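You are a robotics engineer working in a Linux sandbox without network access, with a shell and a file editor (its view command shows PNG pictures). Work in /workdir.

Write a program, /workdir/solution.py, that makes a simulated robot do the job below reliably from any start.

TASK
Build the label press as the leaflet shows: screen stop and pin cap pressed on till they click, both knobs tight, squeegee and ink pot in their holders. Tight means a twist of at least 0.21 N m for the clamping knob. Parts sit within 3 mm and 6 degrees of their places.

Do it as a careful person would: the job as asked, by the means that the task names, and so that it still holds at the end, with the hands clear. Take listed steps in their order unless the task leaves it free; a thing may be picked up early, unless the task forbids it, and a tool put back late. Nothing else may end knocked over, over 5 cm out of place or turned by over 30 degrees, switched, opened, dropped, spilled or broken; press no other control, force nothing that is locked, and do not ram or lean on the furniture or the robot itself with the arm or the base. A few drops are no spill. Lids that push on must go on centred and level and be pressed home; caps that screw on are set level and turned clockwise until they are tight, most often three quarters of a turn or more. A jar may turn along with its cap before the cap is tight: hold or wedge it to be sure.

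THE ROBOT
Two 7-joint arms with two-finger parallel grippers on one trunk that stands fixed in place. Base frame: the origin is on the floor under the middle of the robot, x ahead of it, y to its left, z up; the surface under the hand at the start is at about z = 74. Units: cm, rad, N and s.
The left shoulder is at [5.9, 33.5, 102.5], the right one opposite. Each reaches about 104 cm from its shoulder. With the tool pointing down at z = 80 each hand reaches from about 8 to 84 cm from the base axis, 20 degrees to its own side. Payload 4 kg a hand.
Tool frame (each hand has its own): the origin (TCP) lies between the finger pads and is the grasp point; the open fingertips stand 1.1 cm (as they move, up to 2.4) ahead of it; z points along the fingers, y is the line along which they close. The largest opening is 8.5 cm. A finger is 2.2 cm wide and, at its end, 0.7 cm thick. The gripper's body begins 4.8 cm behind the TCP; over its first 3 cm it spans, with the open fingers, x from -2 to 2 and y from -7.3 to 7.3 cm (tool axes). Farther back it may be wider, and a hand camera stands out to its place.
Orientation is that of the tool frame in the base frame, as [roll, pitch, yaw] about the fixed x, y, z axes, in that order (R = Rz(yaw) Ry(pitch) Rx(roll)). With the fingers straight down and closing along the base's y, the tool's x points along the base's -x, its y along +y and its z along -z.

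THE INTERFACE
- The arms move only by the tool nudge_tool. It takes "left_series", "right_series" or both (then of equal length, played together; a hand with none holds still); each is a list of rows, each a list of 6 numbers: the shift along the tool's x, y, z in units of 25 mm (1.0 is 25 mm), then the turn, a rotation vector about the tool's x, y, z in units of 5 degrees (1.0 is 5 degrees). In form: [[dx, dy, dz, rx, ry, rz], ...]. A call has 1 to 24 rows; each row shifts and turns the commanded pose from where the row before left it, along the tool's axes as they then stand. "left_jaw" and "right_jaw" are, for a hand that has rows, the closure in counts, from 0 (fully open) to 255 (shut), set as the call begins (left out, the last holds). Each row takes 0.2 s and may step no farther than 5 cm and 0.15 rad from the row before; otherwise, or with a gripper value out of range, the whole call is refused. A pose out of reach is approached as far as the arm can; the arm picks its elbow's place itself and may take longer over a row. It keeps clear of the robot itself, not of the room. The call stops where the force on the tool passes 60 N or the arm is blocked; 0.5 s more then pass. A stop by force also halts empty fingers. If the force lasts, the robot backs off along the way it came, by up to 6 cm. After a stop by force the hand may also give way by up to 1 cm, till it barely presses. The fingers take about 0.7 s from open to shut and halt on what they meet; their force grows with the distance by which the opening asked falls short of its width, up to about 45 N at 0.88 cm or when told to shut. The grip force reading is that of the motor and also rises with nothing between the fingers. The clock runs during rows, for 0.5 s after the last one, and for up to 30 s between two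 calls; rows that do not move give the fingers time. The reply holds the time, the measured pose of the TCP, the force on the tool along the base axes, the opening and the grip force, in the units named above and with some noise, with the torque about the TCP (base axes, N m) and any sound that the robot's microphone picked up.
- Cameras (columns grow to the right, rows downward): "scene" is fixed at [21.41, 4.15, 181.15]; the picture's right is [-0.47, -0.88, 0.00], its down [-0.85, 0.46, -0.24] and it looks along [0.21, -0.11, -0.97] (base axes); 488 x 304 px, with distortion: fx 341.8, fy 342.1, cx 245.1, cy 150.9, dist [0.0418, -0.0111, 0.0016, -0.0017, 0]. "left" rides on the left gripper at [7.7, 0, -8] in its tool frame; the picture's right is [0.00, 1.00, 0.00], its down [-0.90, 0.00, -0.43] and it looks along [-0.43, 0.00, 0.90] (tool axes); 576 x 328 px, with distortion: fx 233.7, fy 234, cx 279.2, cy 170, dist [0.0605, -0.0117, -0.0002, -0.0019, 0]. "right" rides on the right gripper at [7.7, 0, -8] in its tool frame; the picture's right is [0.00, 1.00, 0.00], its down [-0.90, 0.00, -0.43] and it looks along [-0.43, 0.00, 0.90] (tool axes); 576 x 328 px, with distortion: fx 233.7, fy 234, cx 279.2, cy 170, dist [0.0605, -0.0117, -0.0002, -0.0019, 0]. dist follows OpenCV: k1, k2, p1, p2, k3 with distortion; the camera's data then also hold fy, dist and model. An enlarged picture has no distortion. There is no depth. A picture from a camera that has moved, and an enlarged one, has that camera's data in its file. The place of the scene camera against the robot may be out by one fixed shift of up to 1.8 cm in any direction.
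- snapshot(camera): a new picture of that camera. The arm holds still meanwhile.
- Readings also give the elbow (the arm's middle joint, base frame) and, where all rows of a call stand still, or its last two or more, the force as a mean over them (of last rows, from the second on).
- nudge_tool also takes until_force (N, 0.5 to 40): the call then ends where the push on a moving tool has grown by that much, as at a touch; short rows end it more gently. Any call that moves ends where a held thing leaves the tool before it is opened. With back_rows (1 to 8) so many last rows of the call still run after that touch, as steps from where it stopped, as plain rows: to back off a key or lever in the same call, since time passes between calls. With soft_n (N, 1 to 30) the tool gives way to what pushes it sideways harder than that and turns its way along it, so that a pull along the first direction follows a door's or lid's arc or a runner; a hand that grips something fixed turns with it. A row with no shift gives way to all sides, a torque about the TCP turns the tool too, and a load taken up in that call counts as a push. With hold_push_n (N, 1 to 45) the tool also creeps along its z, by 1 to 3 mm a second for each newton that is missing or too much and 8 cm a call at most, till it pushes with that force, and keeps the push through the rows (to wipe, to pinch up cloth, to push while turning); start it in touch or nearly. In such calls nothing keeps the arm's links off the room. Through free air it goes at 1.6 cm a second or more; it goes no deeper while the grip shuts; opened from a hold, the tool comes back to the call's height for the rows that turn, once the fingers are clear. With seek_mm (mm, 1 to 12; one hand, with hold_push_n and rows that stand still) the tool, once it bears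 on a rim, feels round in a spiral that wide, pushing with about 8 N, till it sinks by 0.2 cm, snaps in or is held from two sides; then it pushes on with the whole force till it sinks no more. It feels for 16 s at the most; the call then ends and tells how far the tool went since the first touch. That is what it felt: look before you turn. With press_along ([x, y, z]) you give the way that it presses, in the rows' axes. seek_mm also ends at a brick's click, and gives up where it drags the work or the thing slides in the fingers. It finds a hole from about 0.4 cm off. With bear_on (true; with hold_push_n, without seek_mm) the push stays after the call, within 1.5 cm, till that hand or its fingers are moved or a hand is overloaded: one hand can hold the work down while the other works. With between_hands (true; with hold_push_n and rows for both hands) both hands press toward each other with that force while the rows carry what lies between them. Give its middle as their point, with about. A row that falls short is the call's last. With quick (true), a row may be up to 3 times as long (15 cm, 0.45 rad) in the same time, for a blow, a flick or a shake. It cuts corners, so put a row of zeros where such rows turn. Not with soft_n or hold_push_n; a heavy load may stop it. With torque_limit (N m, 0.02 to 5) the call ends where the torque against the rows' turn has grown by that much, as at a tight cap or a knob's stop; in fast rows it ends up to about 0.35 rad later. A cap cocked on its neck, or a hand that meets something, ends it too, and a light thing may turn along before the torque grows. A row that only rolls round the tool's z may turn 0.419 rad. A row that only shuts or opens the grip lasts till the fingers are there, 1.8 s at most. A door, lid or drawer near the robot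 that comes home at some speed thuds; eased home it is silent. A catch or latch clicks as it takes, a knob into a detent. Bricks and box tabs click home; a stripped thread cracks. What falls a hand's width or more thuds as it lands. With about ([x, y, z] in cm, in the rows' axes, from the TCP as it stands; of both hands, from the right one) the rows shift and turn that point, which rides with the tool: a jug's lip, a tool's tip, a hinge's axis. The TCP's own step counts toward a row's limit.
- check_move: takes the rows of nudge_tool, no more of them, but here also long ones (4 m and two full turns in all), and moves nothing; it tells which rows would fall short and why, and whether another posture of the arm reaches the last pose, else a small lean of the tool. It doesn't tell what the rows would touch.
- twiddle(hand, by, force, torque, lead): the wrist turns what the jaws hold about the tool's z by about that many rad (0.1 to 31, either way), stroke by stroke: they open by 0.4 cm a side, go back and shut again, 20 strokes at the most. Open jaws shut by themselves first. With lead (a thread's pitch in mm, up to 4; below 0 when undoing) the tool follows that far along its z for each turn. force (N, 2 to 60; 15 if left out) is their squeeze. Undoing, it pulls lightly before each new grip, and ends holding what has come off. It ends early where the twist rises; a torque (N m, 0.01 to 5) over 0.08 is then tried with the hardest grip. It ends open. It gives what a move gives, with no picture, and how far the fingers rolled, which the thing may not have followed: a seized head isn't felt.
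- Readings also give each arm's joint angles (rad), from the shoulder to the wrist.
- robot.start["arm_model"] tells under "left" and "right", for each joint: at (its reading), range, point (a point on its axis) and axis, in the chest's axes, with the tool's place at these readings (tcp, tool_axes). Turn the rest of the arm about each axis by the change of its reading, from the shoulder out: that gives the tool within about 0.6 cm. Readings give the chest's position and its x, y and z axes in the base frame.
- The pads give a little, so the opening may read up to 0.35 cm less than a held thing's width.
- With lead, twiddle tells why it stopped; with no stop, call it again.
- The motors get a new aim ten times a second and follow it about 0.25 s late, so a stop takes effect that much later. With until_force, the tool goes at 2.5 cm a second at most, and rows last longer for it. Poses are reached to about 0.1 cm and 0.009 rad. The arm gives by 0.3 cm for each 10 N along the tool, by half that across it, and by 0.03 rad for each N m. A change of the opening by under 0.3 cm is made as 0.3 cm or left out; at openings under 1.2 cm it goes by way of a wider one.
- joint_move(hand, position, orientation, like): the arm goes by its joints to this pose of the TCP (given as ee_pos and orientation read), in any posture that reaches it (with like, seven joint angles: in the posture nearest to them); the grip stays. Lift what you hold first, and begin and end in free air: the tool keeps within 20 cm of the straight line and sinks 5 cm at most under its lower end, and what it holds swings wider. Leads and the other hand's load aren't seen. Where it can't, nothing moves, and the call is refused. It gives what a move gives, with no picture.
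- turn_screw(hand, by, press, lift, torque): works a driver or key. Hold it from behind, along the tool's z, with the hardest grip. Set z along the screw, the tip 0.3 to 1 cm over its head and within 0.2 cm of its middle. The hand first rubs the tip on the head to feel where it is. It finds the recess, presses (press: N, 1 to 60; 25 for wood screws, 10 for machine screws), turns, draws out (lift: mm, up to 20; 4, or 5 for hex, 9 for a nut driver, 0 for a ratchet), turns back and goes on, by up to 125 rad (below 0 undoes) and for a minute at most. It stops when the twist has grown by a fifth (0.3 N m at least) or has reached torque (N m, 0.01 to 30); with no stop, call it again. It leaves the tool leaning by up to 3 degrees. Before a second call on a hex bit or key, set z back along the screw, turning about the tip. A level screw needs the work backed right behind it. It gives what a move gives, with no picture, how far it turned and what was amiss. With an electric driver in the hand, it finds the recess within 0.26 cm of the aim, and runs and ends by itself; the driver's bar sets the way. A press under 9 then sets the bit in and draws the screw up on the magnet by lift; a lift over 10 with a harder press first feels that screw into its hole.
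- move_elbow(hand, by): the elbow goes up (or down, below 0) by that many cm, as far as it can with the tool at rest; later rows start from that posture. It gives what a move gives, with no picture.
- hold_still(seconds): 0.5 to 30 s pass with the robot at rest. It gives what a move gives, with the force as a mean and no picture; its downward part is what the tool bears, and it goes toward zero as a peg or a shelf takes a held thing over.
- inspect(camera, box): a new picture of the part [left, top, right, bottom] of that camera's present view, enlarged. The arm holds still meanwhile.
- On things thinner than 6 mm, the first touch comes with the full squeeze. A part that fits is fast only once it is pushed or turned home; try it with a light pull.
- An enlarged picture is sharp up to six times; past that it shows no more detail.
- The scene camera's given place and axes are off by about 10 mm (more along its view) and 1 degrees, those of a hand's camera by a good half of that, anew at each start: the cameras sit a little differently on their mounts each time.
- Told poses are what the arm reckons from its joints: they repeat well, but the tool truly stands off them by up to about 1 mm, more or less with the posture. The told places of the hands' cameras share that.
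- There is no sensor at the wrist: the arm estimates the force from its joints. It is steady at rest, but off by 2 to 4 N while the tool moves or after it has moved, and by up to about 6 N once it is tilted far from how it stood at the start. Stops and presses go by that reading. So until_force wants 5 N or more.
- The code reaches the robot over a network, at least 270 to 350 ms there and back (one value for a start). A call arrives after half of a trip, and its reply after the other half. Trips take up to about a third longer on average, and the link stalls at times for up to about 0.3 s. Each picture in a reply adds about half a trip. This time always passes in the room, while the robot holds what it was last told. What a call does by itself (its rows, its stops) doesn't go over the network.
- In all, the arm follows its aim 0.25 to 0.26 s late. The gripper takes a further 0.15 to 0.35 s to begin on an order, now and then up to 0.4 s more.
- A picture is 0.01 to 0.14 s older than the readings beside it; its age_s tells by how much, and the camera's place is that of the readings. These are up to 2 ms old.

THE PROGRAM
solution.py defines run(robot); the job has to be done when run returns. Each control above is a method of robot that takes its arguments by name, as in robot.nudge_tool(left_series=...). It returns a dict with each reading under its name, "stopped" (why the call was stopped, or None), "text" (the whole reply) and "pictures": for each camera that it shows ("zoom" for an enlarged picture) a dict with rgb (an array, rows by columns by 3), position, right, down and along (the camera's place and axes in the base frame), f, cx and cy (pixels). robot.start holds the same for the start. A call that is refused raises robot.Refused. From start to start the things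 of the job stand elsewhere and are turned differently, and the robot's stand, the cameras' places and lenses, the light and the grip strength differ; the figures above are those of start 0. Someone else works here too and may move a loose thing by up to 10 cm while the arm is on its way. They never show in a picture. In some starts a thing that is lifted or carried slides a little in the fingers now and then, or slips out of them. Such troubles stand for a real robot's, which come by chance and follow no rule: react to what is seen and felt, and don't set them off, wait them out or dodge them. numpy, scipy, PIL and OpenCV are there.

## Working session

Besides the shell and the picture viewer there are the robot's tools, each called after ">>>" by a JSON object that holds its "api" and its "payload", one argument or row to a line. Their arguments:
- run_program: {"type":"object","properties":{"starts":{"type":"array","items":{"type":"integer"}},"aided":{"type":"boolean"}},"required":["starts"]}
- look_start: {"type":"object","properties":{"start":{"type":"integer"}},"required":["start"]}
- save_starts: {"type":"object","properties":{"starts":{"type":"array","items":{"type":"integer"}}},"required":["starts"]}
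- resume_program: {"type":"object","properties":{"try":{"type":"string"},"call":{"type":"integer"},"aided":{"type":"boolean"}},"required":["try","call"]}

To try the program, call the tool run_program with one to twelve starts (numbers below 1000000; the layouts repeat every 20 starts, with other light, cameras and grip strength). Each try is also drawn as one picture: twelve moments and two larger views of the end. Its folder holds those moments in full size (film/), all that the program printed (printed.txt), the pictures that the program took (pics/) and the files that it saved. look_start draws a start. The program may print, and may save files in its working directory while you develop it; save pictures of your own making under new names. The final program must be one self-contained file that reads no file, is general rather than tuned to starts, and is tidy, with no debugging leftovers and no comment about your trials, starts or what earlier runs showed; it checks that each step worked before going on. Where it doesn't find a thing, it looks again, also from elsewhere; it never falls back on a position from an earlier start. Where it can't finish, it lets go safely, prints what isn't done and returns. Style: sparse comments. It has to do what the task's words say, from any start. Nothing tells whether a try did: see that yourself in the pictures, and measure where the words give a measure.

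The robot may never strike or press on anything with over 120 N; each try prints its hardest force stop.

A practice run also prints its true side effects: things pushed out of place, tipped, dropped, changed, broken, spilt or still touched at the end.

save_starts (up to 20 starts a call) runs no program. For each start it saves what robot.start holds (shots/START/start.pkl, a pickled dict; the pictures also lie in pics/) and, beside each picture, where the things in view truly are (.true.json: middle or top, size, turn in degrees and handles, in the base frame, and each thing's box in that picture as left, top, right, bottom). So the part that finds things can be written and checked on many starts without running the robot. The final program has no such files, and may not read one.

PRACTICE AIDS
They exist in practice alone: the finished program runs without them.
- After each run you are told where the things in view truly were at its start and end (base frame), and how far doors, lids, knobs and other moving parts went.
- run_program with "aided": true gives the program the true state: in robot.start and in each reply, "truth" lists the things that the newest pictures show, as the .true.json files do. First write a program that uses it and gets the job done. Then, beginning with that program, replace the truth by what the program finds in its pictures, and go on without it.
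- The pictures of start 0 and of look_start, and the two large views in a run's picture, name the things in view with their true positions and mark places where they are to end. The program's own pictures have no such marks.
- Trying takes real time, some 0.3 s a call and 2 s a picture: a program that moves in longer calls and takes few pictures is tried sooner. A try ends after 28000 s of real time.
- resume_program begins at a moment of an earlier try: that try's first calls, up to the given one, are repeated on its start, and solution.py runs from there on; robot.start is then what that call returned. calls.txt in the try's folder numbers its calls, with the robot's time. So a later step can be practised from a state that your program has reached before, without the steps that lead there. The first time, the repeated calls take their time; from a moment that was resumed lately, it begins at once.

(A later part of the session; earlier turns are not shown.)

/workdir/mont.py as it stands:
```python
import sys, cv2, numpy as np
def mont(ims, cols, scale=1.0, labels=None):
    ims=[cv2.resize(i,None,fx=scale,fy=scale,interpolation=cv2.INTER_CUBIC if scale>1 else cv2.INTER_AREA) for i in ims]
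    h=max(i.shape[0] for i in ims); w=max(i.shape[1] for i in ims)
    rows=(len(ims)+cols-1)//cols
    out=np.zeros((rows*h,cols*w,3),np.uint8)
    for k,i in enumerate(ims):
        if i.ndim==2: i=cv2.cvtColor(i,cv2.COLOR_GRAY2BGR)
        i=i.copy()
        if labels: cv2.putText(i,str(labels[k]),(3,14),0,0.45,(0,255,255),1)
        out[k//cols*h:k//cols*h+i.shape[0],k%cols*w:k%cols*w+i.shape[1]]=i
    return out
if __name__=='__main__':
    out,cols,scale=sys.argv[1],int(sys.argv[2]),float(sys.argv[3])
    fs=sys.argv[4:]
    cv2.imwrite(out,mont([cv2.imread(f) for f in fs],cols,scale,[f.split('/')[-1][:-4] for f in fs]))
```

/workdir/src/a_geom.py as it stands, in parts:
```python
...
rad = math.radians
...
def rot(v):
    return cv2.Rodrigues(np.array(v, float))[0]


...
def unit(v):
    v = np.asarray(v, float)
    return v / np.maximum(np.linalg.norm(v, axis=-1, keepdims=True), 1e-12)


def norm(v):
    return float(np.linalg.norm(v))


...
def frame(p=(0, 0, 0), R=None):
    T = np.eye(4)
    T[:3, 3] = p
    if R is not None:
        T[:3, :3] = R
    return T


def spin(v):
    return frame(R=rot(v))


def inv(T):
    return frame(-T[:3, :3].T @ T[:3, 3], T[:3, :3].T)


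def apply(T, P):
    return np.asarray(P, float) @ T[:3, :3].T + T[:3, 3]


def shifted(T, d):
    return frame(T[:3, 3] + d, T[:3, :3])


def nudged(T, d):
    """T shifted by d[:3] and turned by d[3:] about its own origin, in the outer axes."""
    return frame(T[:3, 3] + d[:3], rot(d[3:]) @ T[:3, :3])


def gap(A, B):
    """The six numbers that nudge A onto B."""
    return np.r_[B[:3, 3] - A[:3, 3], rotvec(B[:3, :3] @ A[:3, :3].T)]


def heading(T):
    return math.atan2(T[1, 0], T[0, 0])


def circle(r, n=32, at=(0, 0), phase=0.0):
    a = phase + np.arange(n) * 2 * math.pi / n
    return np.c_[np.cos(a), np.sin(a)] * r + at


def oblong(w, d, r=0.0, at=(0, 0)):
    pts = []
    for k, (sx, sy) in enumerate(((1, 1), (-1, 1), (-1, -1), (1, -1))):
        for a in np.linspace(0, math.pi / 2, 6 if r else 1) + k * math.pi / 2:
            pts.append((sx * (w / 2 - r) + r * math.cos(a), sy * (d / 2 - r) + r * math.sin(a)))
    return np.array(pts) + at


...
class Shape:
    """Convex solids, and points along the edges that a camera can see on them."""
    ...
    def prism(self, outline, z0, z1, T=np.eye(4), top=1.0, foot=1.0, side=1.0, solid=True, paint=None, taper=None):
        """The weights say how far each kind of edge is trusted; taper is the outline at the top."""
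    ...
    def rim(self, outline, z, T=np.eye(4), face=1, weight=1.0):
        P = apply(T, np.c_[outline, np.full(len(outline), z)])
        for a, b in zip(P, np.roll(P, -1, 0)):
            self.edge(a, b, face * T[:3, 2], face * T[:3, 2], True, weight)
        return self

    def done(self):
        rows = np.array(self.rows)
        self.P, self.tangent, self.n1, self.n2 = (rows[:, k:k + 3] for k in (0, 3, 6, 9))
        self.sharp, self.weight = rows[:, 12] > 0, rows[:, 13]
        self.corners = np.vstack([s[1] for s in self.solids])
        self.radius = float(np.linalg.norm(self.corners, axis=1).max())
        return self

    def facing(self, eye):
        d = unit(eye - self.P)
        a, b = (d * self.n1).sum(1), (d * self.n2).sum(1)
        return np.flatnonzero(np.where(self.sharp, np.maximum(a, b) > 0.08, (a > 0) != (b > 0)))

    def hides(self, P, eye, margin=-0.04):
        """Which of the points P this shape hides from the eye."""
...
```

View /workdir/view/a.png

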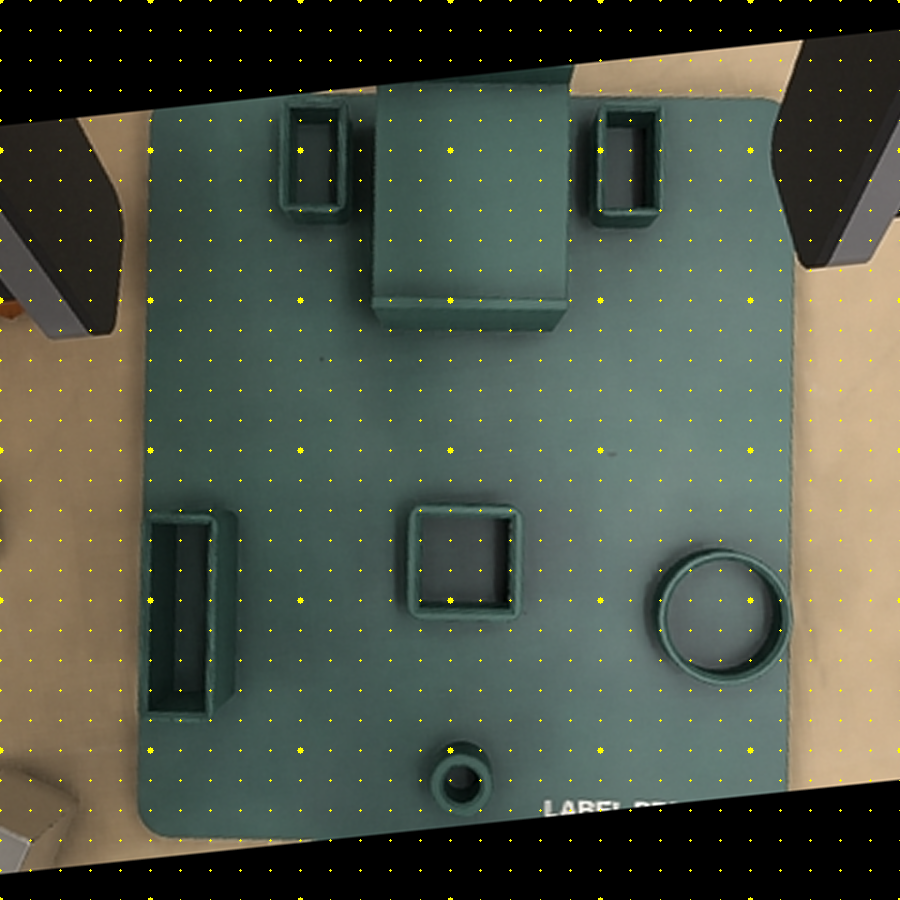

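```bash
cd /workdir; cat > src/c_fit.py <<'E'


# ---------------------------------------------------------------- fitting shapes to pictures

class View:
    """One picture as a pinhole image. fix is the camera's true place against its told one."""

    def __init__(self, pic, fix=None, screens=()):
        self.K = np.array([[pic["f"], 0, pic["cx"]], [0, pic.get("fy", pic["f"]), pic["cy"]], [0, 0, 1.0]])
        self.rgb = np.ascontiguousarray(pic["rgb"])
        if pic.get("dist") is not None:
            self.rgb = cv2.undistort(self.rgb, self.K, np.array(pic["dist"], float))
        axes = np.c_[pic["right"], pic["down"], pic["along"]]
        self.told = frame(pic["position"], Rotation.from_matrix(axes).as_matrix())
        self.fix = np.eye(4) if fix is None else fix
        self.screens = list(screens)
        self.f = pic["f"]
        self.h, self.w = self.rgb.shape[:2]
        light = np.log(cv2.GaussianBlur(self.rgb.astype(np.float32), (0, 0), 0.7) + 30)
        grey = light.mean(2, keepdims=True)
        self.image = np.ascontiguousarray(0.58 * grey + 1.5 * (light - grey))

    @property
    def T(self):
        return self.told @ self.fix

    @property
    def eye(self):
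        return self.T[:3, 3]

    def pixels(self, P):
        C = apply(inv(self.T), P)
        return (C / np.maximum(C[..., 2:], 1e-3)) @ self.K[:2].T

    def inside(self, uv, border=3):
        return (uv[..., 0] > border) & (uv[..., 0] < self.w - 1 - border) & (uv[..., 1] > border) & (uv[..., 1] < self.h - 1 - border)

    def on_level(self, uv, z):
        uv = np.asarray(uv, float)
        d = np.concatenate([uv, np.ones(uv.shape[:-1] + (1,))], -1) @ np.linalg.inv(self.K).T @ self.T[:3, :3].T
        return self.eye + d * ((z - self.eye[2]) / np.minimum(d[..., 2], -1e-3))[..., None]

    def open_to(self, P, others=()):
        free = self.inside(self.pixels(P))
        for shape, T in [*self.screens, *others]:
            k = np.flatnonzero(free)
            free[k] = ~shape.hides(apply(inv(T), P[k]), apply(inv(T), self.eye), 0.05)
        return free

    def visible(self, shape, T, others=(), most=700):
        eye = apply(inv(T), self.eye)
        k = shape.facing(eye)
        k = k[self.open_to(apply(T, shape.P[k]), others)]
        k = k[~shape.hides(shape.P[k], eye)]
        return k[np.linspace(0, len(k) - 1, most).astype(int)] if len(k) > most else k

    def lines(self, shape, T, k):
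        """Where the edge points k fall in the picture, and the normals of their edges there."""
        P = apply(T, shape.P[k])
        uv = self.pixels(P)
        along = unit(self.pixels(P + 0.01 * shape.tangent[k] @ T[:3, :3].T) - uv)
        return P, uv, np.c_[-along[:, 1], along[:, 0]]

    def steps(self, uv, normal, reach):
        """The strength of the picture's edges along each normal, from -reach to reach pixels."""
        s = np.arange(-reach - 1, reach + 2, dtype=np.float32)
        total = 0
        for side in (-2.0, 0.0, 2.0):
            at = (uv + side * np.c_[normal[:, 1], -normal[:, 0]])[:, None] + s[:, None] * normal[:, None]
            total = total + cv2.remap(self.image, at.astype(np.float32), None, cv2.INTER_LINEAR,
                                      borderMode=cv2.BORDER_REPLICATE)
        return np.linalg.norm(total[:, 2:] - total[:, :-2], axis=2) / 6

    def match(self, uv, normal, spread):
        """For each point the offset to the likeliest edge near it, and how clear that edge is."""
        reach = int(min(2.5 * spread.max() + 2, 45))
        g = self.steps(uv, normal, reach)
        a, b, c = g[:, :-2], g[:, 1:-1], g[:, 2:]
        s = np.arange(1 - reach, reach)
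        clear = np.where((b > a) & (b >= c), b * b / (b * b + EDGE ** 2), 0)
        k = (clear * (b + 0.01) ** 0.3 * np.exp(-0.5 * (s / spread[:, None]) ** 2)).argmax(1)
        i = np.arange(len(k))
        a, b, c = a[i, k], b[i, k], c[i, k]
        return s[k] + 0.5 * (a - c) / np.minimum(a - 2 * b + c, -1e-9) * (clear[i, k] > 0), clear[i, k]

    def pull(self, shape, T, k, spread):
        """Residuals in cm, their weights, and how they change as the shape or the camera moves."""
        P, uv, normal = self.lines(shape, T, k)
        C = apply(inv(self.T), P)
        scale = self.f / C[:, 2]
        spread = np.maximum(spread * scale, 0.9)
        offset, clear = self.match(uv, normal, spread)
        g = np.c_[normal, -(normal * C[:, :2]).sum(1) / C[:, 2]]
        world = g @ self.T[:3, :3].T
        near = 1 / (1 + (offset / (0.7 * spread)) ** 2) ** 2
        return (offset / scale, shape.weight[k] * clear * near, np.c_[world, np.cross(P - T[:3, 3], world)],
                -np.c_[g, np.cross(C, g)])


EDGE = 0.014
POINT_ERROR = 0.06
FLAT = np.array([2.0, 2.0, 0.02, 0.002, 0.002, 0.5])


class Fit:
    def __init__(self, T, support, count, sigma):
        self.T, self.support, self.count, self.sigma = T, support, count, sigma


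def refine(shape, T0, views, prior=FLAT, spreads=(0.3, 0.2, 0.12, 0.07, 0.04, 0.03, 0.03), others=(), start=None,
           axes=np.eye(3)):
    """The pose near T0 at which the shape's edges lie on those of the pictures; prior is along axes."""
    T = T0 if start is None else start
    B = np.kron(np.eye(2), axes)
    stiff = B @ np.diag(1 / np.square(prior)) @ B.T
    seen = None
    for n, spread in enumerate(spreads):
        if n % 3 == 0:
            seen = [v.visible(shape, T, others) for v in views]
        H, b, got, total = stiff.copy(), stiff @ gap(T, T0), 0.0, 1e-6
        for v, k in zip(views, seen):
            if len(k) > 3:
                r, w, J, _ = v.pull(shape, T, k, spread)
                got, total = got + w.sum(), total + shape.weight[k].sum()
                w = w / max(POINT_ERROR, spread) ** 2
                H, b = H + J.T @ (J * w[:, None]), b + J.T @ (w * r)
        T = nudged(T, np.linalg.solve(H, b))
    return Fit(T, got / total, total, np.sqrt(np.diag(np.linalg.inv(H))))


def calibrate(shape, T, views, spreads):
    """Moves the views' common fix and the shape together until all the views agree."""
    fix = views[0].fix
    stiff = np.diag(1 / np.square([9, 9, 0.5, 0.003, 0.003, 9, 0.6, 0.6, 0.6, 0.012, 0.012, 0.012]))
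    for spread in spreads:
        level = frame([*T[:2, 3], TABLE], rot(Z * heading(T)))
        H, b, got, total = stiff.copy(), stiff @ np.r_[gap(T, level), -gap(np.eye(4), fix)], 0.0, 1e-6
        for v in views:
            k = v.visible(shape, T)
            if len(k) > 3:
                r, w, J, Jc = v.pull(shape, T, k, spread)
                got, total = got + w.sum(), total + shape.weight[k].sum()
                J, w = np.c_[J, Jc], w / max(POINT_ERROR, spread) ** 2
                H, b = H + J.T @ (J * w[:, None]), b + J.T @ (w * r)
        d = np.linalg.solve(H, b)
        T = nudged(T, d[:6])
        fix[:] = fix @ frame(d[6:9], rot(d[9:]))
    return T, got / total


TABLE = 74.0
E
cat > dev/tools.py <<'E'
import pickle,sys,glob,json,time
sys.path.insert(0,'/workdir')
from mont import mont
def load(f,fix=None):
    p=pickle.load(open(f,'rb')); v=View(p,fix); v.pic=p; return v
def draw(v,items,scale=2,im=None,gain=1.0):
    if im is None: im=cv2.resize(np.clip(v.rgb[:,:,::-1]*gain,0,255).astype(np.uint8),None,fx=scale,fy=scale,interpolation=cv2.INTER_CUBIC)
    for shape,T in items:
        k=v.visible(shape,T,most=5000)
        for q in v.pixels(apply(T,shape.P[k])):
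            cv2.circle(im,(int(((q[0]+.5)*scale-.5)*16),int(((q[1]+.5)*scale-.5)*16)),14,(0,255,255) if shape is not None else 0,-1,cv2.LINE_AA,4)
    return im
def fitdims(build,par,free,Ts,groups,spreads,prior=None,cam=False,perview=0.03):
    """groups: list of view lists, one per pose in Ts"""
    par=dict(par); Ts=list(Ts)
    nv=sum(len(g) for g in groups)
    for sp in spreads:
        sh=build(par); n=len(free); N=n+6*len(Ts)+6+3*nv
        dP=[]
        for f in free:
            s2=build({**par,f:par[f]+1e-5})
            if len(s2.P)!=len(sh.P): s2=build({**par,f:par[f]-1e-5}); dP.append((sh.P-s2.P)/1e-5)
            else: dP.append((s2.P-sh.P)/1e-5)
        H=np.zeros((N,N)); b=np.zeros(N); got=tot=0; iv=0
        H[range(n),range(n)]=1/max(sp,0.1)**2*0.3
        c0=n+6*len(Ts)
        H[range(c0,c0+6),range(c0,c0+6)]=1/np.square([.6]*3+[.012]*3) if cam else 1e12
        for gi,(T,g) in enumerate(zip(Ts,groups)):
            o=n+6*gi; pr=np.array(prior if prior is not None else [9,9,.003,.002,.002,9])
            H[range(o,o+6),range(o,o+6)]=1/pr**2
            for v in g:
                k=v.visible(sh,T,most=1500); iv+=1
                o2=c0+6+3*(iv-1); H[range(o2,o2+3),range(o2,o2+3)]=1/perview**2
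                if not hasattr(v,'off'): v.off=np.zeros(3)
                b[o2:o2+3]=-v.off/perview**2
                if len(k)<4: continue
                r,w,J,Jc=v.pull(sh,shifted(T,v.off),k,sp); got+=w.sum(); tot+=sh.weight[k].sum()
                A=np.zeros((len(k),N)); A[:,o:o+6]=J; A[:,c0:c0+6]=Jc; A[:,o2:o2+3]=J[:,:3]
                for i in range(n): A[:,i]=(J[:,:3]*(dP[i][k]@T[:3,:3].T)).sum(1)
                w=w/max(.06,sp)**2; H+=A.T@(A*w[:,None]); b+=A.T@(w*r)
        d=np.linalg.solve(H,b)
        for i,f in enumerate(free): par[f]+=d[i]
        Ts=[nudged(T,d[n+6*gi:n+6*gi+6]) for gi,T in enumerate(Ts)]
        iv=0
        for g in groups:
            for v in g: v.off=v.off+d[c0+6+3*iv:c0+9+3*iv]; iv+=1
        if cam: fx=groups[0][0].fix; fx[:]=fx@frame(d[c0:c0+3],rot(d[c0+3:c0+6]))
    print('support %.2f'%(got/tot),{k:round(float(par[k]),3) for k in free})
    for T in Ts: print('  pose',T[:3,3].round(3),np.degrees(Rotation.from_matrix(T[:3,:3]).as_euler('xyz')).round(2))
    return par,Ts
E
cat > dev/m_base.py <<'E'
for f in ['src/a_geom.py','src/c_fit.py','dev/tools.py']: exec(open('/workdir/'+f).read())
def build(p):
    g=type('g',(),p); s=Shape(0.3)
    s.prism(oblong(g.W,g.D,g.r),0,g.t,foot=0,side=0)
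    def sock(x,y,w,d,wi,di,z,r):
        s.prism(oblong(w,d,r,(x,y)),g.t,z,foot=0.3,top=0.5,side=0.5); s.rim(oblong(wi,di,0,(x,y)),z-g.ch)
    def ring(x,y,r,ri,z):
        s.prism(circle(r,32,(x,y)),g.t,z,foot=0.3,top=0.5,side=0.5); s.rim(circle(ri,32,(x,y)),z-g.ch)
    sock(g.px,g.py,g.pw,g.pw,g.pi,g.pi,g.pz,.4)
    for sx in (-1,1): sock(g.cx+sx*g.bx,g.by,g.bw,g.bd,g.bwi,g.bdi,g.bz,.3)
    sock(g.qx,g.qy,g.qw,g.qd,g.qwi,g.qdi,g.qz,.3)
    ring(g.sx,g.sy,g.sr,g.sri,g.sz); ring(g.ix,g.iy,g.ir,g.iri,g.iz)
    s.prism(oblong(g.rw,g.ry1-g.ry0,0,(g.cx,(g.ry0+g.ry1)/2)),g.t,g.rz,foot=.3)
    s.prism(oblong(g.rw,g.ry1-g.wy,0,(g.cx,(g.wy+g.ry1)/2)),g.rz,g.wz,foot=.3)
    s.prism(oblong(g.rw,g.ly-g.ry0,0,(g.cx,(g.ly+g.ry0)/2)),g.rz,g.lz,foot=0,top=.5)
    return s.done()
par=dict(W=23,D=26.6,r=1.2,t=.5,ch=.15,px=0,py=-3.1,pw=3.9,pi=3.1,pz=2.2,cx=0,bx=5.35,by=10.5,bw=2.4,bd=4,bwi=1.7,bdi=3.3,bz=2.2,qx=-9.2,qy=-5,qw=2.6,qd=6.9,qwi=1.9,qdi=6.1,qz=3.2,
 sx=0,sy=-10.5,sr=1,sri=.62,sz=2.1,ix=8.9,iy=-5,ir=2.4,iri=2.05,iz=1.6,rw=6,ry0=5,ry1=12.4,rz=5.0,wy=12,wz=6.6,ly=5.3,lz=5.3)
if __name__=='__main__':
    d='/workdir/runs/004_start0/'; fix=np.eye(4)
    vs=[load(f,fix) for f in sorted(glob.glob(d+'base?.pkl'))]
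    T=frame([50.4,-18,74],rot(Z*rad(-96)))
    s=Shape().prism(oblong(23,26.6,1.2),0,.5,foot=0,side=0).done()
    T,q=calibrate(s,T,vs,[1,1,.7,.5,.3,.2,.1,.1]); print(T.round(3),q,gap(np.eye(4),fix).round(4))
    allf=[k for k in par if k not in('ch',)]
    par,(T,)=fitdims(build,par,allf,[T],[vs],[.4,.3,.3,.2,.2,.15,.1,.1,.07,.05],cam=True)
    print(gap(np.eye(4),fix).round(4))
    pickle.dump((par,T,fix),open('/workdir/dev/base.pkl','wb'))
    cv2.imwrite('/workdir/view/a.png',mont([draw(v,[(build(par),T)],gain=1.5)[:,200:950] for v in (vs[1],vs[3],vs[4],vs[7])],2))
E
time python3 dev/m_base.py
```

```text
[[-1.0600e-01  9.9400e-01  2.0000e-03  5.0428e+01]
 [-9.9400e-01 -1.0600e-01 -0.0000e+00 -1.8108e+01]
 [-0.0000e+00 -2.0000e-03  1.0000e+00  7.4182e+01]
 [ 0.0000e+00  0.0000e+00  0.0000e+00  1.0000e+00]] 0.7199715699962466 [ 0.0988  0.384  -0.788  -0.0088  0.0087 -0.0144]
support 0.65 {'W': 22.909, 'D': 26.492, 'r': 1.22, 't': 0.5, 'px': -0.014, 'py': -3.199, 'pw': 3.789, 'pi': 3.1, 'pz': 2.313, 'cx': -0.011, 'bx': 5.323, 'by': 10.484, 'bw': 2.205, 'bd': 3.842, 'bwi': 1.7, 'bdi': 3.3, 'bz': 2.241, 'qx': -9.277, 'qy': -4.976, 'qw': 2.444, 'qd': 6.617, 'qwi': 1.9, 'qdi': 6.1, 'qz': 3.451, 'sx': -0.042, 'sy': -10.453, 'sr': 0.813, 'sri': 0.62, 'sz': 2.03, 'ix': 8.85, 'iy': -4.975, 'ir': 2.254, 'iri': 2.05, 'iz': 1.683, 'rw': 5.952, 'ry0': 4.886, 'ry1': 12.229, 'rz': 5.011, 'wy': 12.231, 'wz': 6.392, 'ly': 5.147, 'lz': 5.351}
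  pose [ 50.42  -18.106  74.183] [-8.000e-02  0.000e+00 -9.613e+01]
[ 0.1132  0.3049 -0.6532 -0.0107  0.0082 -0.0133]
real	0m18.483s
user	0m19.891s
sys	0m0.142s
```

View /workdir/view/a.png

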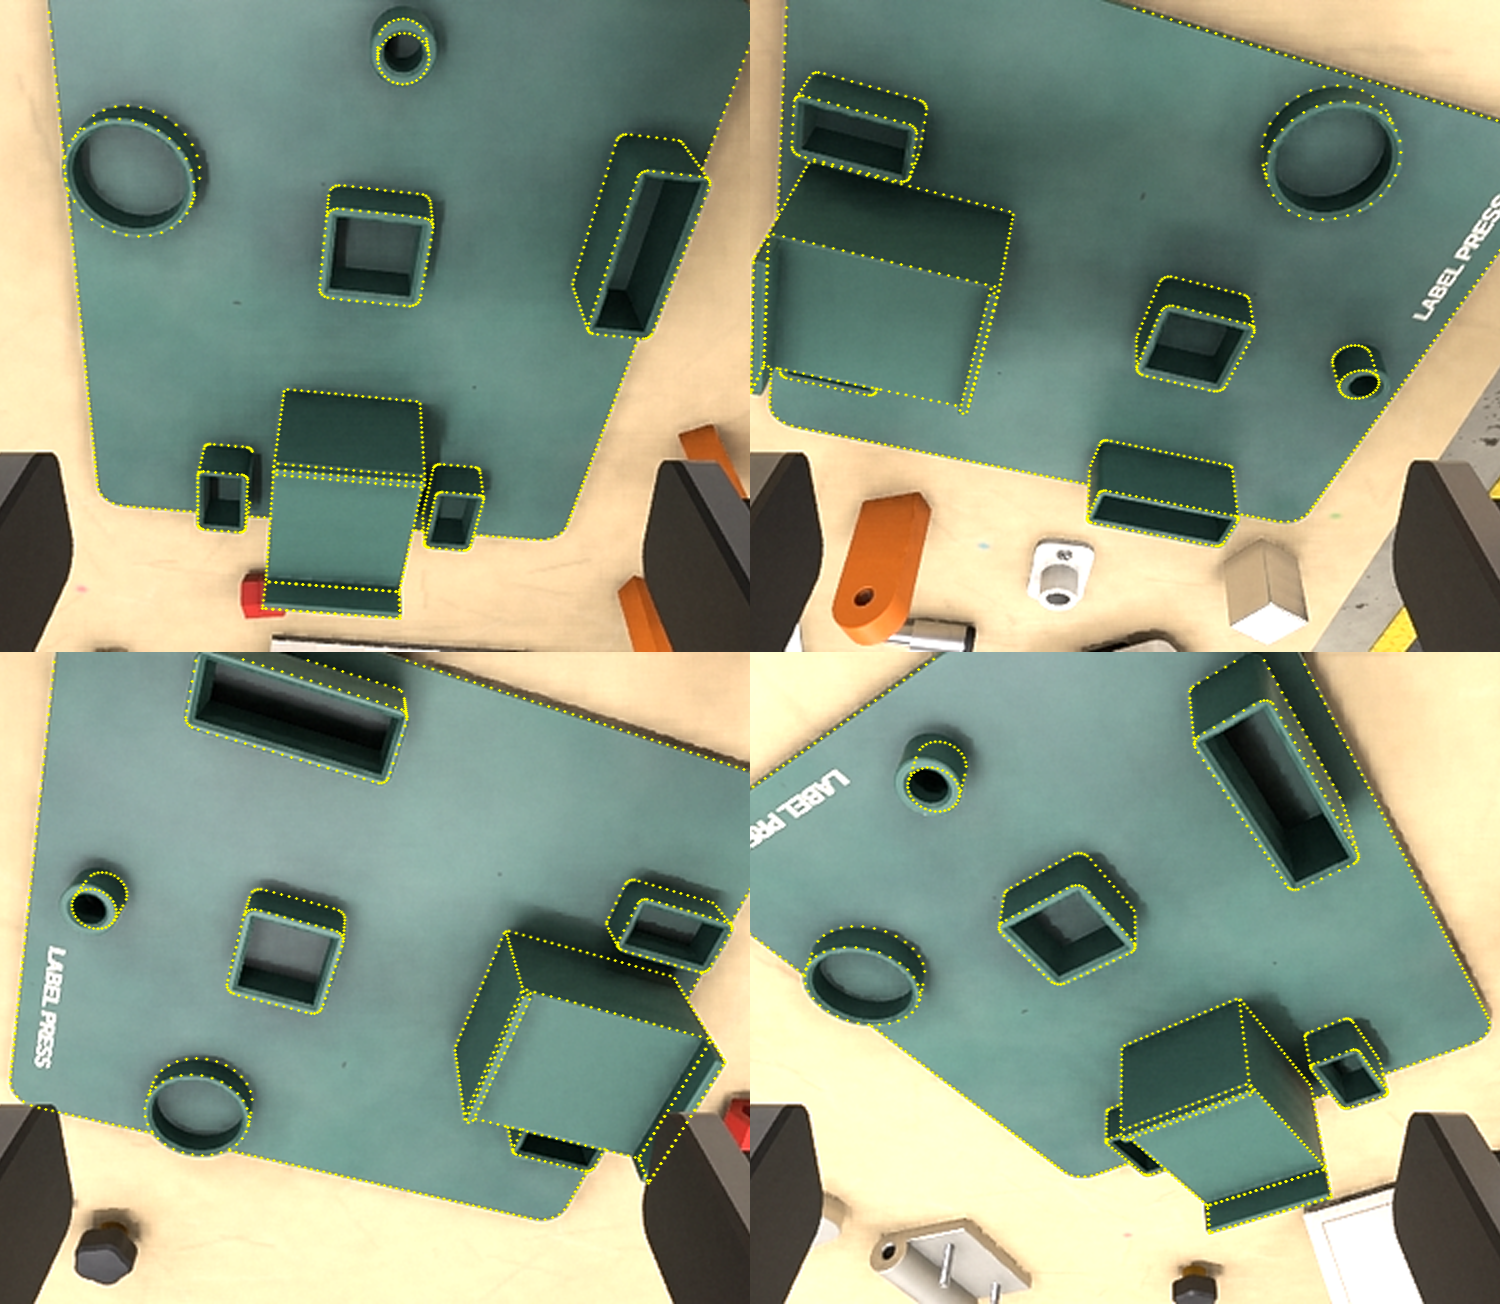

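```bash
cd /workdir; cat > dev/m_base.py <<'E'
for f in ['src/a_geom.py','src/c_fit.py','dev/tools.py']: exec(open('/workdir/'+f).read())
def build(p):
    g=type('g',(),p); s=Shape(0.3)
    s.prism(oblong(g.W,g.D,g.r),0,g.t,foot=0,side=0)
    def so(o,i,z):
        s.prism(o,g.t,z-g.ch,foot=0.3,top=0,side=0.5); s.rim(o,z-g.b,weight=.5); s.rim(i,z-g.ch)
    def sock(x,y,w,d,wi,di,z,r): so(oblong(w,d,r,(x,y)),oblong(wi,di,0,(x,y)),z)
    def ring(x,y,r,ri,z): so(circle(r,32,(x,y)),circle(ri,32,(x,y)),z)
    sock(g.px,g.py,g.pw,g.pw,g.pi,g.pi,g.pz,.45)
    for sx in (-1,1): sock(g.cx+sx*g.bx,g.by,g.bw,g.bd,g.bwi,g.bdi,g.bz,.35)
    sock(g.qx,g.qy,g.qw,g.qd,g.qwi,g.qdi,g.qz,.35)
    ring(g.sx,g.sy,g.sr,g.sri,g.sz); ring(g.ix,g.iy,g.ir,g.iri,g.iz)
    s.prism(oblong(g.rw,g.ry1-g.ry0,0,(g.cx,(g.ry0+g.ry1)/2)),g.t,g.rz,foot=.3)
    s.prism(oblong(g.rw,g.ry1-g.wy,0,(g.cx,(g.wy+g.ry1)/2)),g.rz,g.wz,foot=.3)
    s.prism(oblong(g.rw,g.ly-g.ry0,0,(g.cx,(g.ly+g.ry0)/2)),g.rz,g.lz,foot=0,top=.5)
    return s.done()
par=dict(W=23,D=26.6,r=1.2,t=.6,ch=.15,b=.04,px=0,py=-3.2,pw=3.9,pi=3.1,pz=2.4,cx=0,bx=5.35,by=10.5,bw=2.3,bd=3.9,bwi=1.7,bdi=3.3,bz=2.4,qx=-9.3,qy=-5,qw=2.5,qd=6.7,qwi=1.9,qdi=6.1,qz=3.6,
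 sx=0,sy=-10.5,sr=1,sri=.62,sz=2.2,ix=8.9,iy=-5,ir=2.35,iri=2.05,iz=1.8,rw=6,ry0=4.9,ry1=12.3,rz=5.2,wy=12,wz=6.6,ly=5.2,lz=5.5)
if __name__=='__main__':
    d='/workdir/runs/004_start0/'; _,T,fix=pickle.load(open('/workdir/dev/base.pkl','rb'))
    vs=[load(f,fix) for f in sorted(glob.glob(d+'base?.pkl'))]
    for n in ('rest','sock','boss','ring','sqh'): vs+=[load(f,fix) for f in sorted(glob.glob(d+n+'?.pkl'))]
    T=frame([50.42,-18.1,74],rot(Z*rad(-96.1)))
    allf=[k for k in par if k not in('b',)]
    par,(T,)=fitdims(build,par,allf,[T],[vs],[.15,.1,.1,.07,.05,.05,.04,.03,.03],cam=True)
    print(gap(np.eye(4),fix).round(4)); print(np.array([v.off for v in vs]).round(2).T)
    pickle.dump((par,T,fix),open('/workdir/dev/base.pkl','wb'))
    cv2.imwrite('/workdir/view/a.png',mont([draw(v,[(build(par),shifted(T,v.off))],scale=1.3,gain=1.5) for v in (vs[9],vs[10],vs[13],vs[17],vs[20],vs[23])],2))
E
time python3 dev/m_base.py
```

```text
support 0.67 {'W': 22.959, 'D': 26.551, 'r': 1.216, 't': 0.728, 'ch': 0.12, 'px': -0.016, 'py': -3.207, 'pw': 3.808, 'pi': 3.076, 'pz': 2.531, 'cx': -0.005, 'bx': 5.353, 'by': 10.483, 'bw': 2.243, 'bd': 3.825, 'bwi': 1.686, 'bdi': 3.284, 'bz': 2.545, 'qx': -9.296, 'qy': -4.996, 'qw': 2.454, 'qd': 6.668, 'qwi': 1.874, 'qdi': 6.128, 'qz': 3.728, 'sx': -0.012, 'sy': -10.697, 'sr': 1.007, 'sri': 0.622, 'sz': 2.352, 'ix': 8.891, 'iy': -4.998, 'ir': 2.272, 'iri': 1.991, 'iz': 1.918, 'rw': 5.953, 'ry0': 4.884, 'ry1': 12.265, 'rz': 5.24, 'wy': 11.897, 'wz': 6.612, 'ly': 5.16, 'lz': 5.584}
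  pose [ 50.425 -18.102  74.   ] [-1.000e-01 -3.000e-02 -9.611e+01]
[ 0.0851  0.2956 -0.7757 -0.0108  0.0085 -0.0136]
[[-0.02 -0.02 -0.    0.01 -0.01 -0.02  0.   -0.04  0.03  0.   -0.02 -0.
   0.01  0.01 -0.    0.02  0.02 -0.03  0.01  0.01 -0.    0.    0.02  0.01
  -0.01  0.03]
 [-0.03 -0.02 -0.04 -0.01  0.    0.02  0.02  0.01 -0.01  0.01 -0.01 -0.
   0.01  0.01  0.01 -0.01  0.    0.    0.   -0.    0.   -0.01  0.01 -0.
   0.02  0.  ]
 [ 0.   -0.04  0.   -0.   -0.01 -0.03 -0.01  0.    0.   -0.01 -0.    0.02
  -0.    0.01  0.    0.01 -0.    0.    0.   -0.    0.    0.02 -0.    0.
   0.03 -0.  ]]
real	0m17.074s
user	0m18.865s
sys	0m0.088s
```

View /workdir/view/a.png

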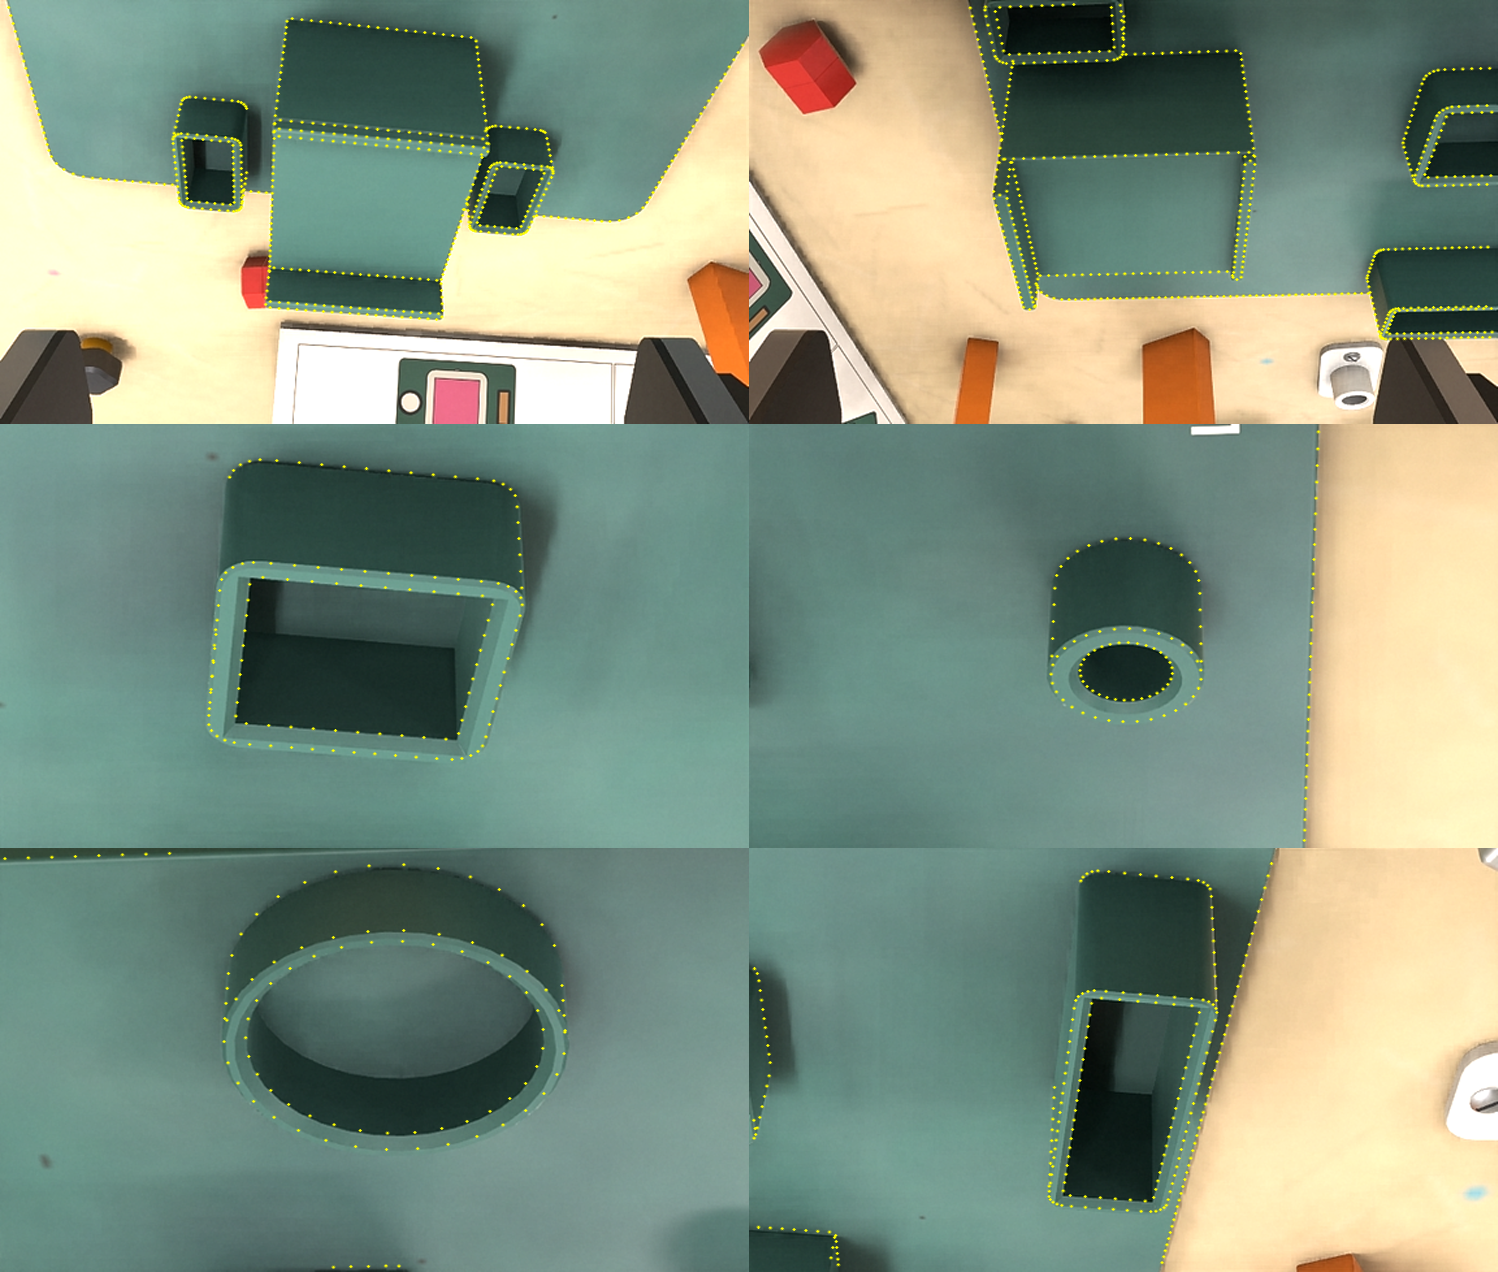

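```bash
cd /workdir; cat > dev/m_parts.py <<'E'
for f in ['src/a_geom.py','src/c_fit.py','dev/tools.py']: exec(open('/workdir/'+f).read())
AX=frame(R=np.c_[Y,Z,X])   # prism along x; outline in (y,z)
def G(p): return type('g',(),p)
def head(p):
    g=G(p); s=Shape(.15)
    s.prism(oblong(g.L,g.y1-g.y0,0,(0,(g.y0+g.y1)/2)),0,g.t,foot=.3)
    s.prism(circle(g.r,32,(g.by,g.bz)),-g.L/2,g.L/2,AX)
    for f in (1,-1):
        s.rim(circle(g.h,24,(g.by,g.bz)),f*g.L/2,AX,f)
        s.prism(circle(g.sr,16,(f*g.sx,g.sy)),g.t,g.sz,foot=0,top=-1)
    return s.done()
def screen(p):
    g=G(p); s=Shape(.25)
    s.prism(oblong(g.W,g.y1-g.y0,g.r,(0,(g.y0+g.y1)/2)),0,g.t,foot=.3)
    s.rim(oblong(g.w,g.i1-g.i0,0,(0,(g.i0+g.i1)/2)),g.t)
    s.prism(oblong(g.tw,g.y2-g.y1,0,(0,(g.y2+g.y1)/2)),0,g.tt,foot=0,side=0)
    for f in (1,-1): s.rim(circle(g.h,20,(f*g.hx,g.hy)),g.tt)
    return s.done()
def lobes(r,e,n=40):
    a=np.arange(n)*2*np.pi/n
    return circle(1,n)*(r+e*np.cos(5*a))[:,None]
def knob(p):
    g=G(p); s=Shape(.15)
    s.prism(lobes(g.r,g.e),g.z0,g.z1,top=-1,foot=1); s.prism(lobes(g.r,g.e),g.z1,g.z2,taper=lobes(g.r,g.e)*g.k,foot=0,top=.5,side=0)
    s.prism(circle(g.hr,24),0,g.z0,top=0)
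    return s.done()
def cap(p):
    g=G(p); s=Shape(.12)
    s.prism(circle(g.r,6),-g.L/2,g.L/2); s.rim(circle(g.h,6),-g.L/2,face=-1); 
    return s.done()
def post(p):
    g=G(p); return Shape(.15).prism(oblong(g.w,g.w),0,g.h,foot=.5).done()
def platen(p):
    g=G(p); return Shape(.2).prism(oblong(g.w,g.d,g.r),g.z0,g.z1).done()
def block(p):
    g=G(p); s=Shape(.15); a=np.linspace(0,np.pi,17)
    o=np.r_[[[-g.w/2,0],[g.w/2,0]],np.c_[np.cos(a)*g.w/2,g.h-g.w/2+np.sin(a)*g.w/2]]
    s.prism(o,-g.t/2,g.t/2,AX)
    for f in (1,-1): s.rim(circle(g.r,20,(0,g.hz)),f*g.t/2,AX,f)
    return s.done()
def pin(p):
    g=G(p); s=Shape(.15)
    s.prism(circle(g.r,24),g.z1,g.z2,foot=0,top=-1); s.prism(circle(g.R,24),g.z0,g.z1)
    return s.done()
def bar(p):
    g=G(p); s=Shape(.15).prism(oblong(g.w,g.d),0,g.t,foot=.5)
    for f in (1,-1): s.rim(circle(g.h,20,(f*g.hx,0)),g.t)
    return s.done()
def sq(p):
    g=G(p); s=Shape(.15)
    s.prism(oblong(g.w,g.z2-g.z1,.3,(0,(g.z1+g.z2)/2)),-g.t/2,g.t/2,AX,top=-.5,foot=-.5,side=-.5); s.prism(oblong(g.bt,g.bw),g.z0,g.z1)
    return s.done()
def pot(p):
    g=G(p); s=Shape(.15)
    s.prism(circle(g.r),0,g.z1,top=0); s.prism(circle(g.R),g.z1,g.z2,foot=.2)
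    return s.done()
def stop(p):
    g=G(p); s=Shape(.12)
    s.prism(circle(g.r,24),g.z0,g.z1,top=0,foot=-1); s.prism(circle(g.R,24),g.z1,g.z2); s.prism(circle(g.R2,24),g.z2,g.z3,foot=0,top=-1)
    return s.done()
def stand(p):
    g=G(p); s=Shape(.15)
    s.prism(oblong(g.w,g.d,g.r),0,g.t,foot=.3); s.prism(circle(g.R,24),g.t,g.z,foot=.3); s.rim(circle(g.h,24),g.z)
    return s.done()
def up(x,y,yaw): return frame([x,y,74],rot(Z*rad(yaw)))
def lying(x,y,z,yaw): return frame([x,y,z],rot(Z*rad(yaw))@rot(Y*rad(90)))  # local z along yaw
d='/workdir/runs/004_start0/'
J={
'head':(head,dict(L=9,y0=-3.25,y1=2.05,t=.7,r=1.2,by=2.05,bz=1.2,h=.4,sr=.3,sx=3,sy=-1.5,sz=3.4),['y1'],up(65.3,-43.9,162)),
'screen':(screen,dict(W=12,y0=-10,y1=6.6,r=2,t=1.4,w=8.8,i0=-8.4,i1=5,tw=9,y2=10,tt=.3,h=.4,hx=3,hy=8.6),[],up(47,-48.9,84)),
'knob':(knob,dict(r=1.37,e=.1,z0=.8,z1=2.1,z2=2.3,k=.88,hr=.8),[],up(40.8,-36.2,-54+54)),
'cap':(cap,dict(r=1.155,L=2.2,h=.4),[],lying(68.9,-23.2,75,-83)@spin(Z*rad(30))),
'post':(post,dict(w=3,h=4),[],up(39.2,-1.1,-30)),
'platen':(platen,dict(w=5.6,d=10,r=.8,z0=1.1,z1=2),[],up(45.2,11.7,-50)),
'block':(block,dict(w=3.2,h=7.4,t=1.6,r=.4,hz=5.8),[],up(59.1,-2.1,116)),
'pin':(pin,dict(r=.35,R=1.15,z0=-7.8,z1=-5.8,z2=7.8),['z0'],lying(66.4,13.3,76.4,-90)),
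'bar':(bar,dict(w=9,d=2.2,t=1.1,h=.38,hx=3),[],up(44.3,34.5,97)),
'sq':(sq,dict(w=6,t=1.8,z0=-3.2,z1=-1.2,z2=3.2,bt=.6,bw=5.8),['z0'],lying(48.7,22.8,74.9,83)),
'pot':(pot,dict(r=1.9,R=2,z1=2.8,z2=4),[],up(61.5,31,0)),
'stop':(stop,dict(r=.6,R=.95,R2=.95,z0=-2.65,z1=-1.15,z2=2.05,z3=2.65),['z0'],lying(56.8,9.4,74.95,178)),
'fix':(stand,dict(w=3.2,d=5.5,r=.8,t=.4,R=1,z=2,h=.62),[],up(50.5,1.2,0)),
}
if __name__=='__main__':
    _,_,fixR=pickle.load(open('/workdir/dev/base.pkl','rb')); fixL=np.eye(4)
    V={n:[load(f) for f in sorted(glob.glob(d+n+'?.pkl'))] for n in J}
    for n in V:
        for v in V[n]: v.fix=fixR if v.pic['hand']=='right' else fixL
    # left camera from the truth places
    for sp in [.8,.6,.5,.4,.3,.2,.2,.1,.1,.07]:
        H=np.diag(1/np.square([.6]*3+[.012]*3)); b=-H@gap(np.eye(4),fixL)
        for n in ('post','platen','block','bar','pot','sq'):
            sh=J[n][0](J[n][1])
            for v in V[n]:
                r,w,_,Jc=v.pull(sh,J[n][3],v.visible(sh,J[n][3]),sp); w=w/max(sp,.06)**2; H+=Jc.T@(Jc*w[:,None]); b+=Jc.T@(w*r)
        x=np.linalg.solve(H,b); fixL[:]=fixL@frame(x[:3],rot(x[3:]))
    print(gap(np.eye(4),fixL).round(4)); pickle.dump((fixL,fixR),open('/workdir/dev/fix0.pkl','wb'))
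    ims=[]
    for n in (sys.argv[1:] or J):
        f,par,fixed,T=J[n]; print(n)
        if n=='knob': T=max((refine(f(par),T@spin(Z*rad(a)),V[n]) for a in range(0,72,12)),key=lambda q:q.support).T
        pr=[.15,.15,.05,.002,.002,9] if n not in('pin','stop') else [.15,.15,.05,.02,.02,9]
        par,(T,)=fitdims(f,par,[k for k in par if k not in fixed],[T],[V[n]],[.25,.2,.15,.1,.1,.07,.05,.04,.03,.03],prior=[9,9,.003,.002,.002,9] if n!='pin' else [9,9,1,.002,.002,9])
        ims+=[draw(v,[(f(par),shifted(T,v.off))],scale=.85) for v in V[n][-2:]]
    cv2.imwrite('/workdir/view/a.png',mont(ims,4))
E
time python3 dev/m_parts.py
```

```text
[-7.787e-01  4.500e-03 -8.155e-01 -2.000e-04  1.900e-03 -1.180e-02]
head
support 0.62 {'L': 8.924, 'y0': -3.131, 't': 0.813, 'r': 1.303, 'by': 2.033, 'bz': 1.346, 'h': 0.395, 'sr': 0.258, 'sx': 2.989, 'sy': -1.437, 'sz': 3.36}
  pose [ 65.364 -43.905  74.001] [-1.1000e-01 -9.0000e-02  1.6247e+02]
screen
support 0.81 {'W': 11.942, 'y0': -9.958, 'y1': 6.536, 'r': 1.637, 't': 1.427, 'w': 8.77, 'i0': -8.381, 'i1': 4.992, 'tw': 8.987, 'y2': 9.996, 'tt': 0.406, 'h': 0.374, 'hx': 3.002, 'hy': 8.619}
  pose [ 47.    -48.983  74.002] [ 0.09  0.   83.9 ]
knob
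support 0.74 {'r': 1.39, 'e': 0.108, 'z0': 1.075, 'z1': 2.167, 'z2': 2.326, 'k': 0.873, 'hr': 0.679}
  pose [ 40.771 -36.254  74.019] [-0.    0.03 -0.02]
cap
support 0.70 {'r': 1.154, 'L': 2.099, 'h': 0.527}
  pose [ 68.926 -23.219  75.007] [89.76 60.02  6.76]
post
support 0.44 {'w': 2.949, 'h': 4.012}
  pose [39.312 -1.008 74.   ] [ -0.12  -0.09 -29.65]
platen
support 0.72 {'w': 5.644, 'd': 10.069, 'r': 0.816, 'z0': 1.055, 'z1': 1.976}
  pose [45.206 11.775 74.   ] [ -0.16   0.09 -49.72]
block
support 0.69 {'w': 3.19, 'h': 7.43, 't': 1.573, 'r': 0.461, 'hz': 5.815}
  pose [59.093 -2.019 73.999] [1.5000e-01 6.0000e-02 1.1509e+02]
pin
support 0.31 {'r': 0.353, 'R': 1.106, 'z1': -5.941, 'z2': 7.723}
  pose [66.465 13.347 76.366] [-176.6    89.66   93.64]
bar
support 0.70 {'w': 9.05, 'd': 2.206, 't': 1.092, 'h': 0.372, 'hx': 3.025}
  pose [44.318 34.589 74.002] [-4.000e-02  3.000e-02  9.711e+01]
sq
support 0.65 {'w': 5.977, 't': 1.43, 'z1': -1.401, 'z2': 3.186, 'bt': 0.571, 'bw': 6.036}
  pose [48.733 22.905 74.902] [ 25.99  89.71 109.54]
pot
support 0.50 {'r': 1.902, 'R': 1.994, 'z1': 2.671, 'z2': 3.945}
  pose [61.512 31.095 74.003] [-0.09  0.03 -2.98]
stop
support 0.65 {'r': 0.607, 'R': 0.964, 'R2': 0.948, 'z1': -1.145, 'z2': 2.004, 'z3': 2.569}
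  pose [56.769  9.465 74.952] [ -1.37  89.86 176.73]
fix
support 0.12 {'w': 3.062, 'd': 5.238, 'r': 0.816, 't': 0.456, 'R': 0.989, 'z': 2.03, 'h': 0.569}
  pose [50.495  1.169 73.999] [-0.02  0.02 -2.83]
real	0m18.839s
user	0m18.599s
sys	0m0.273s
```

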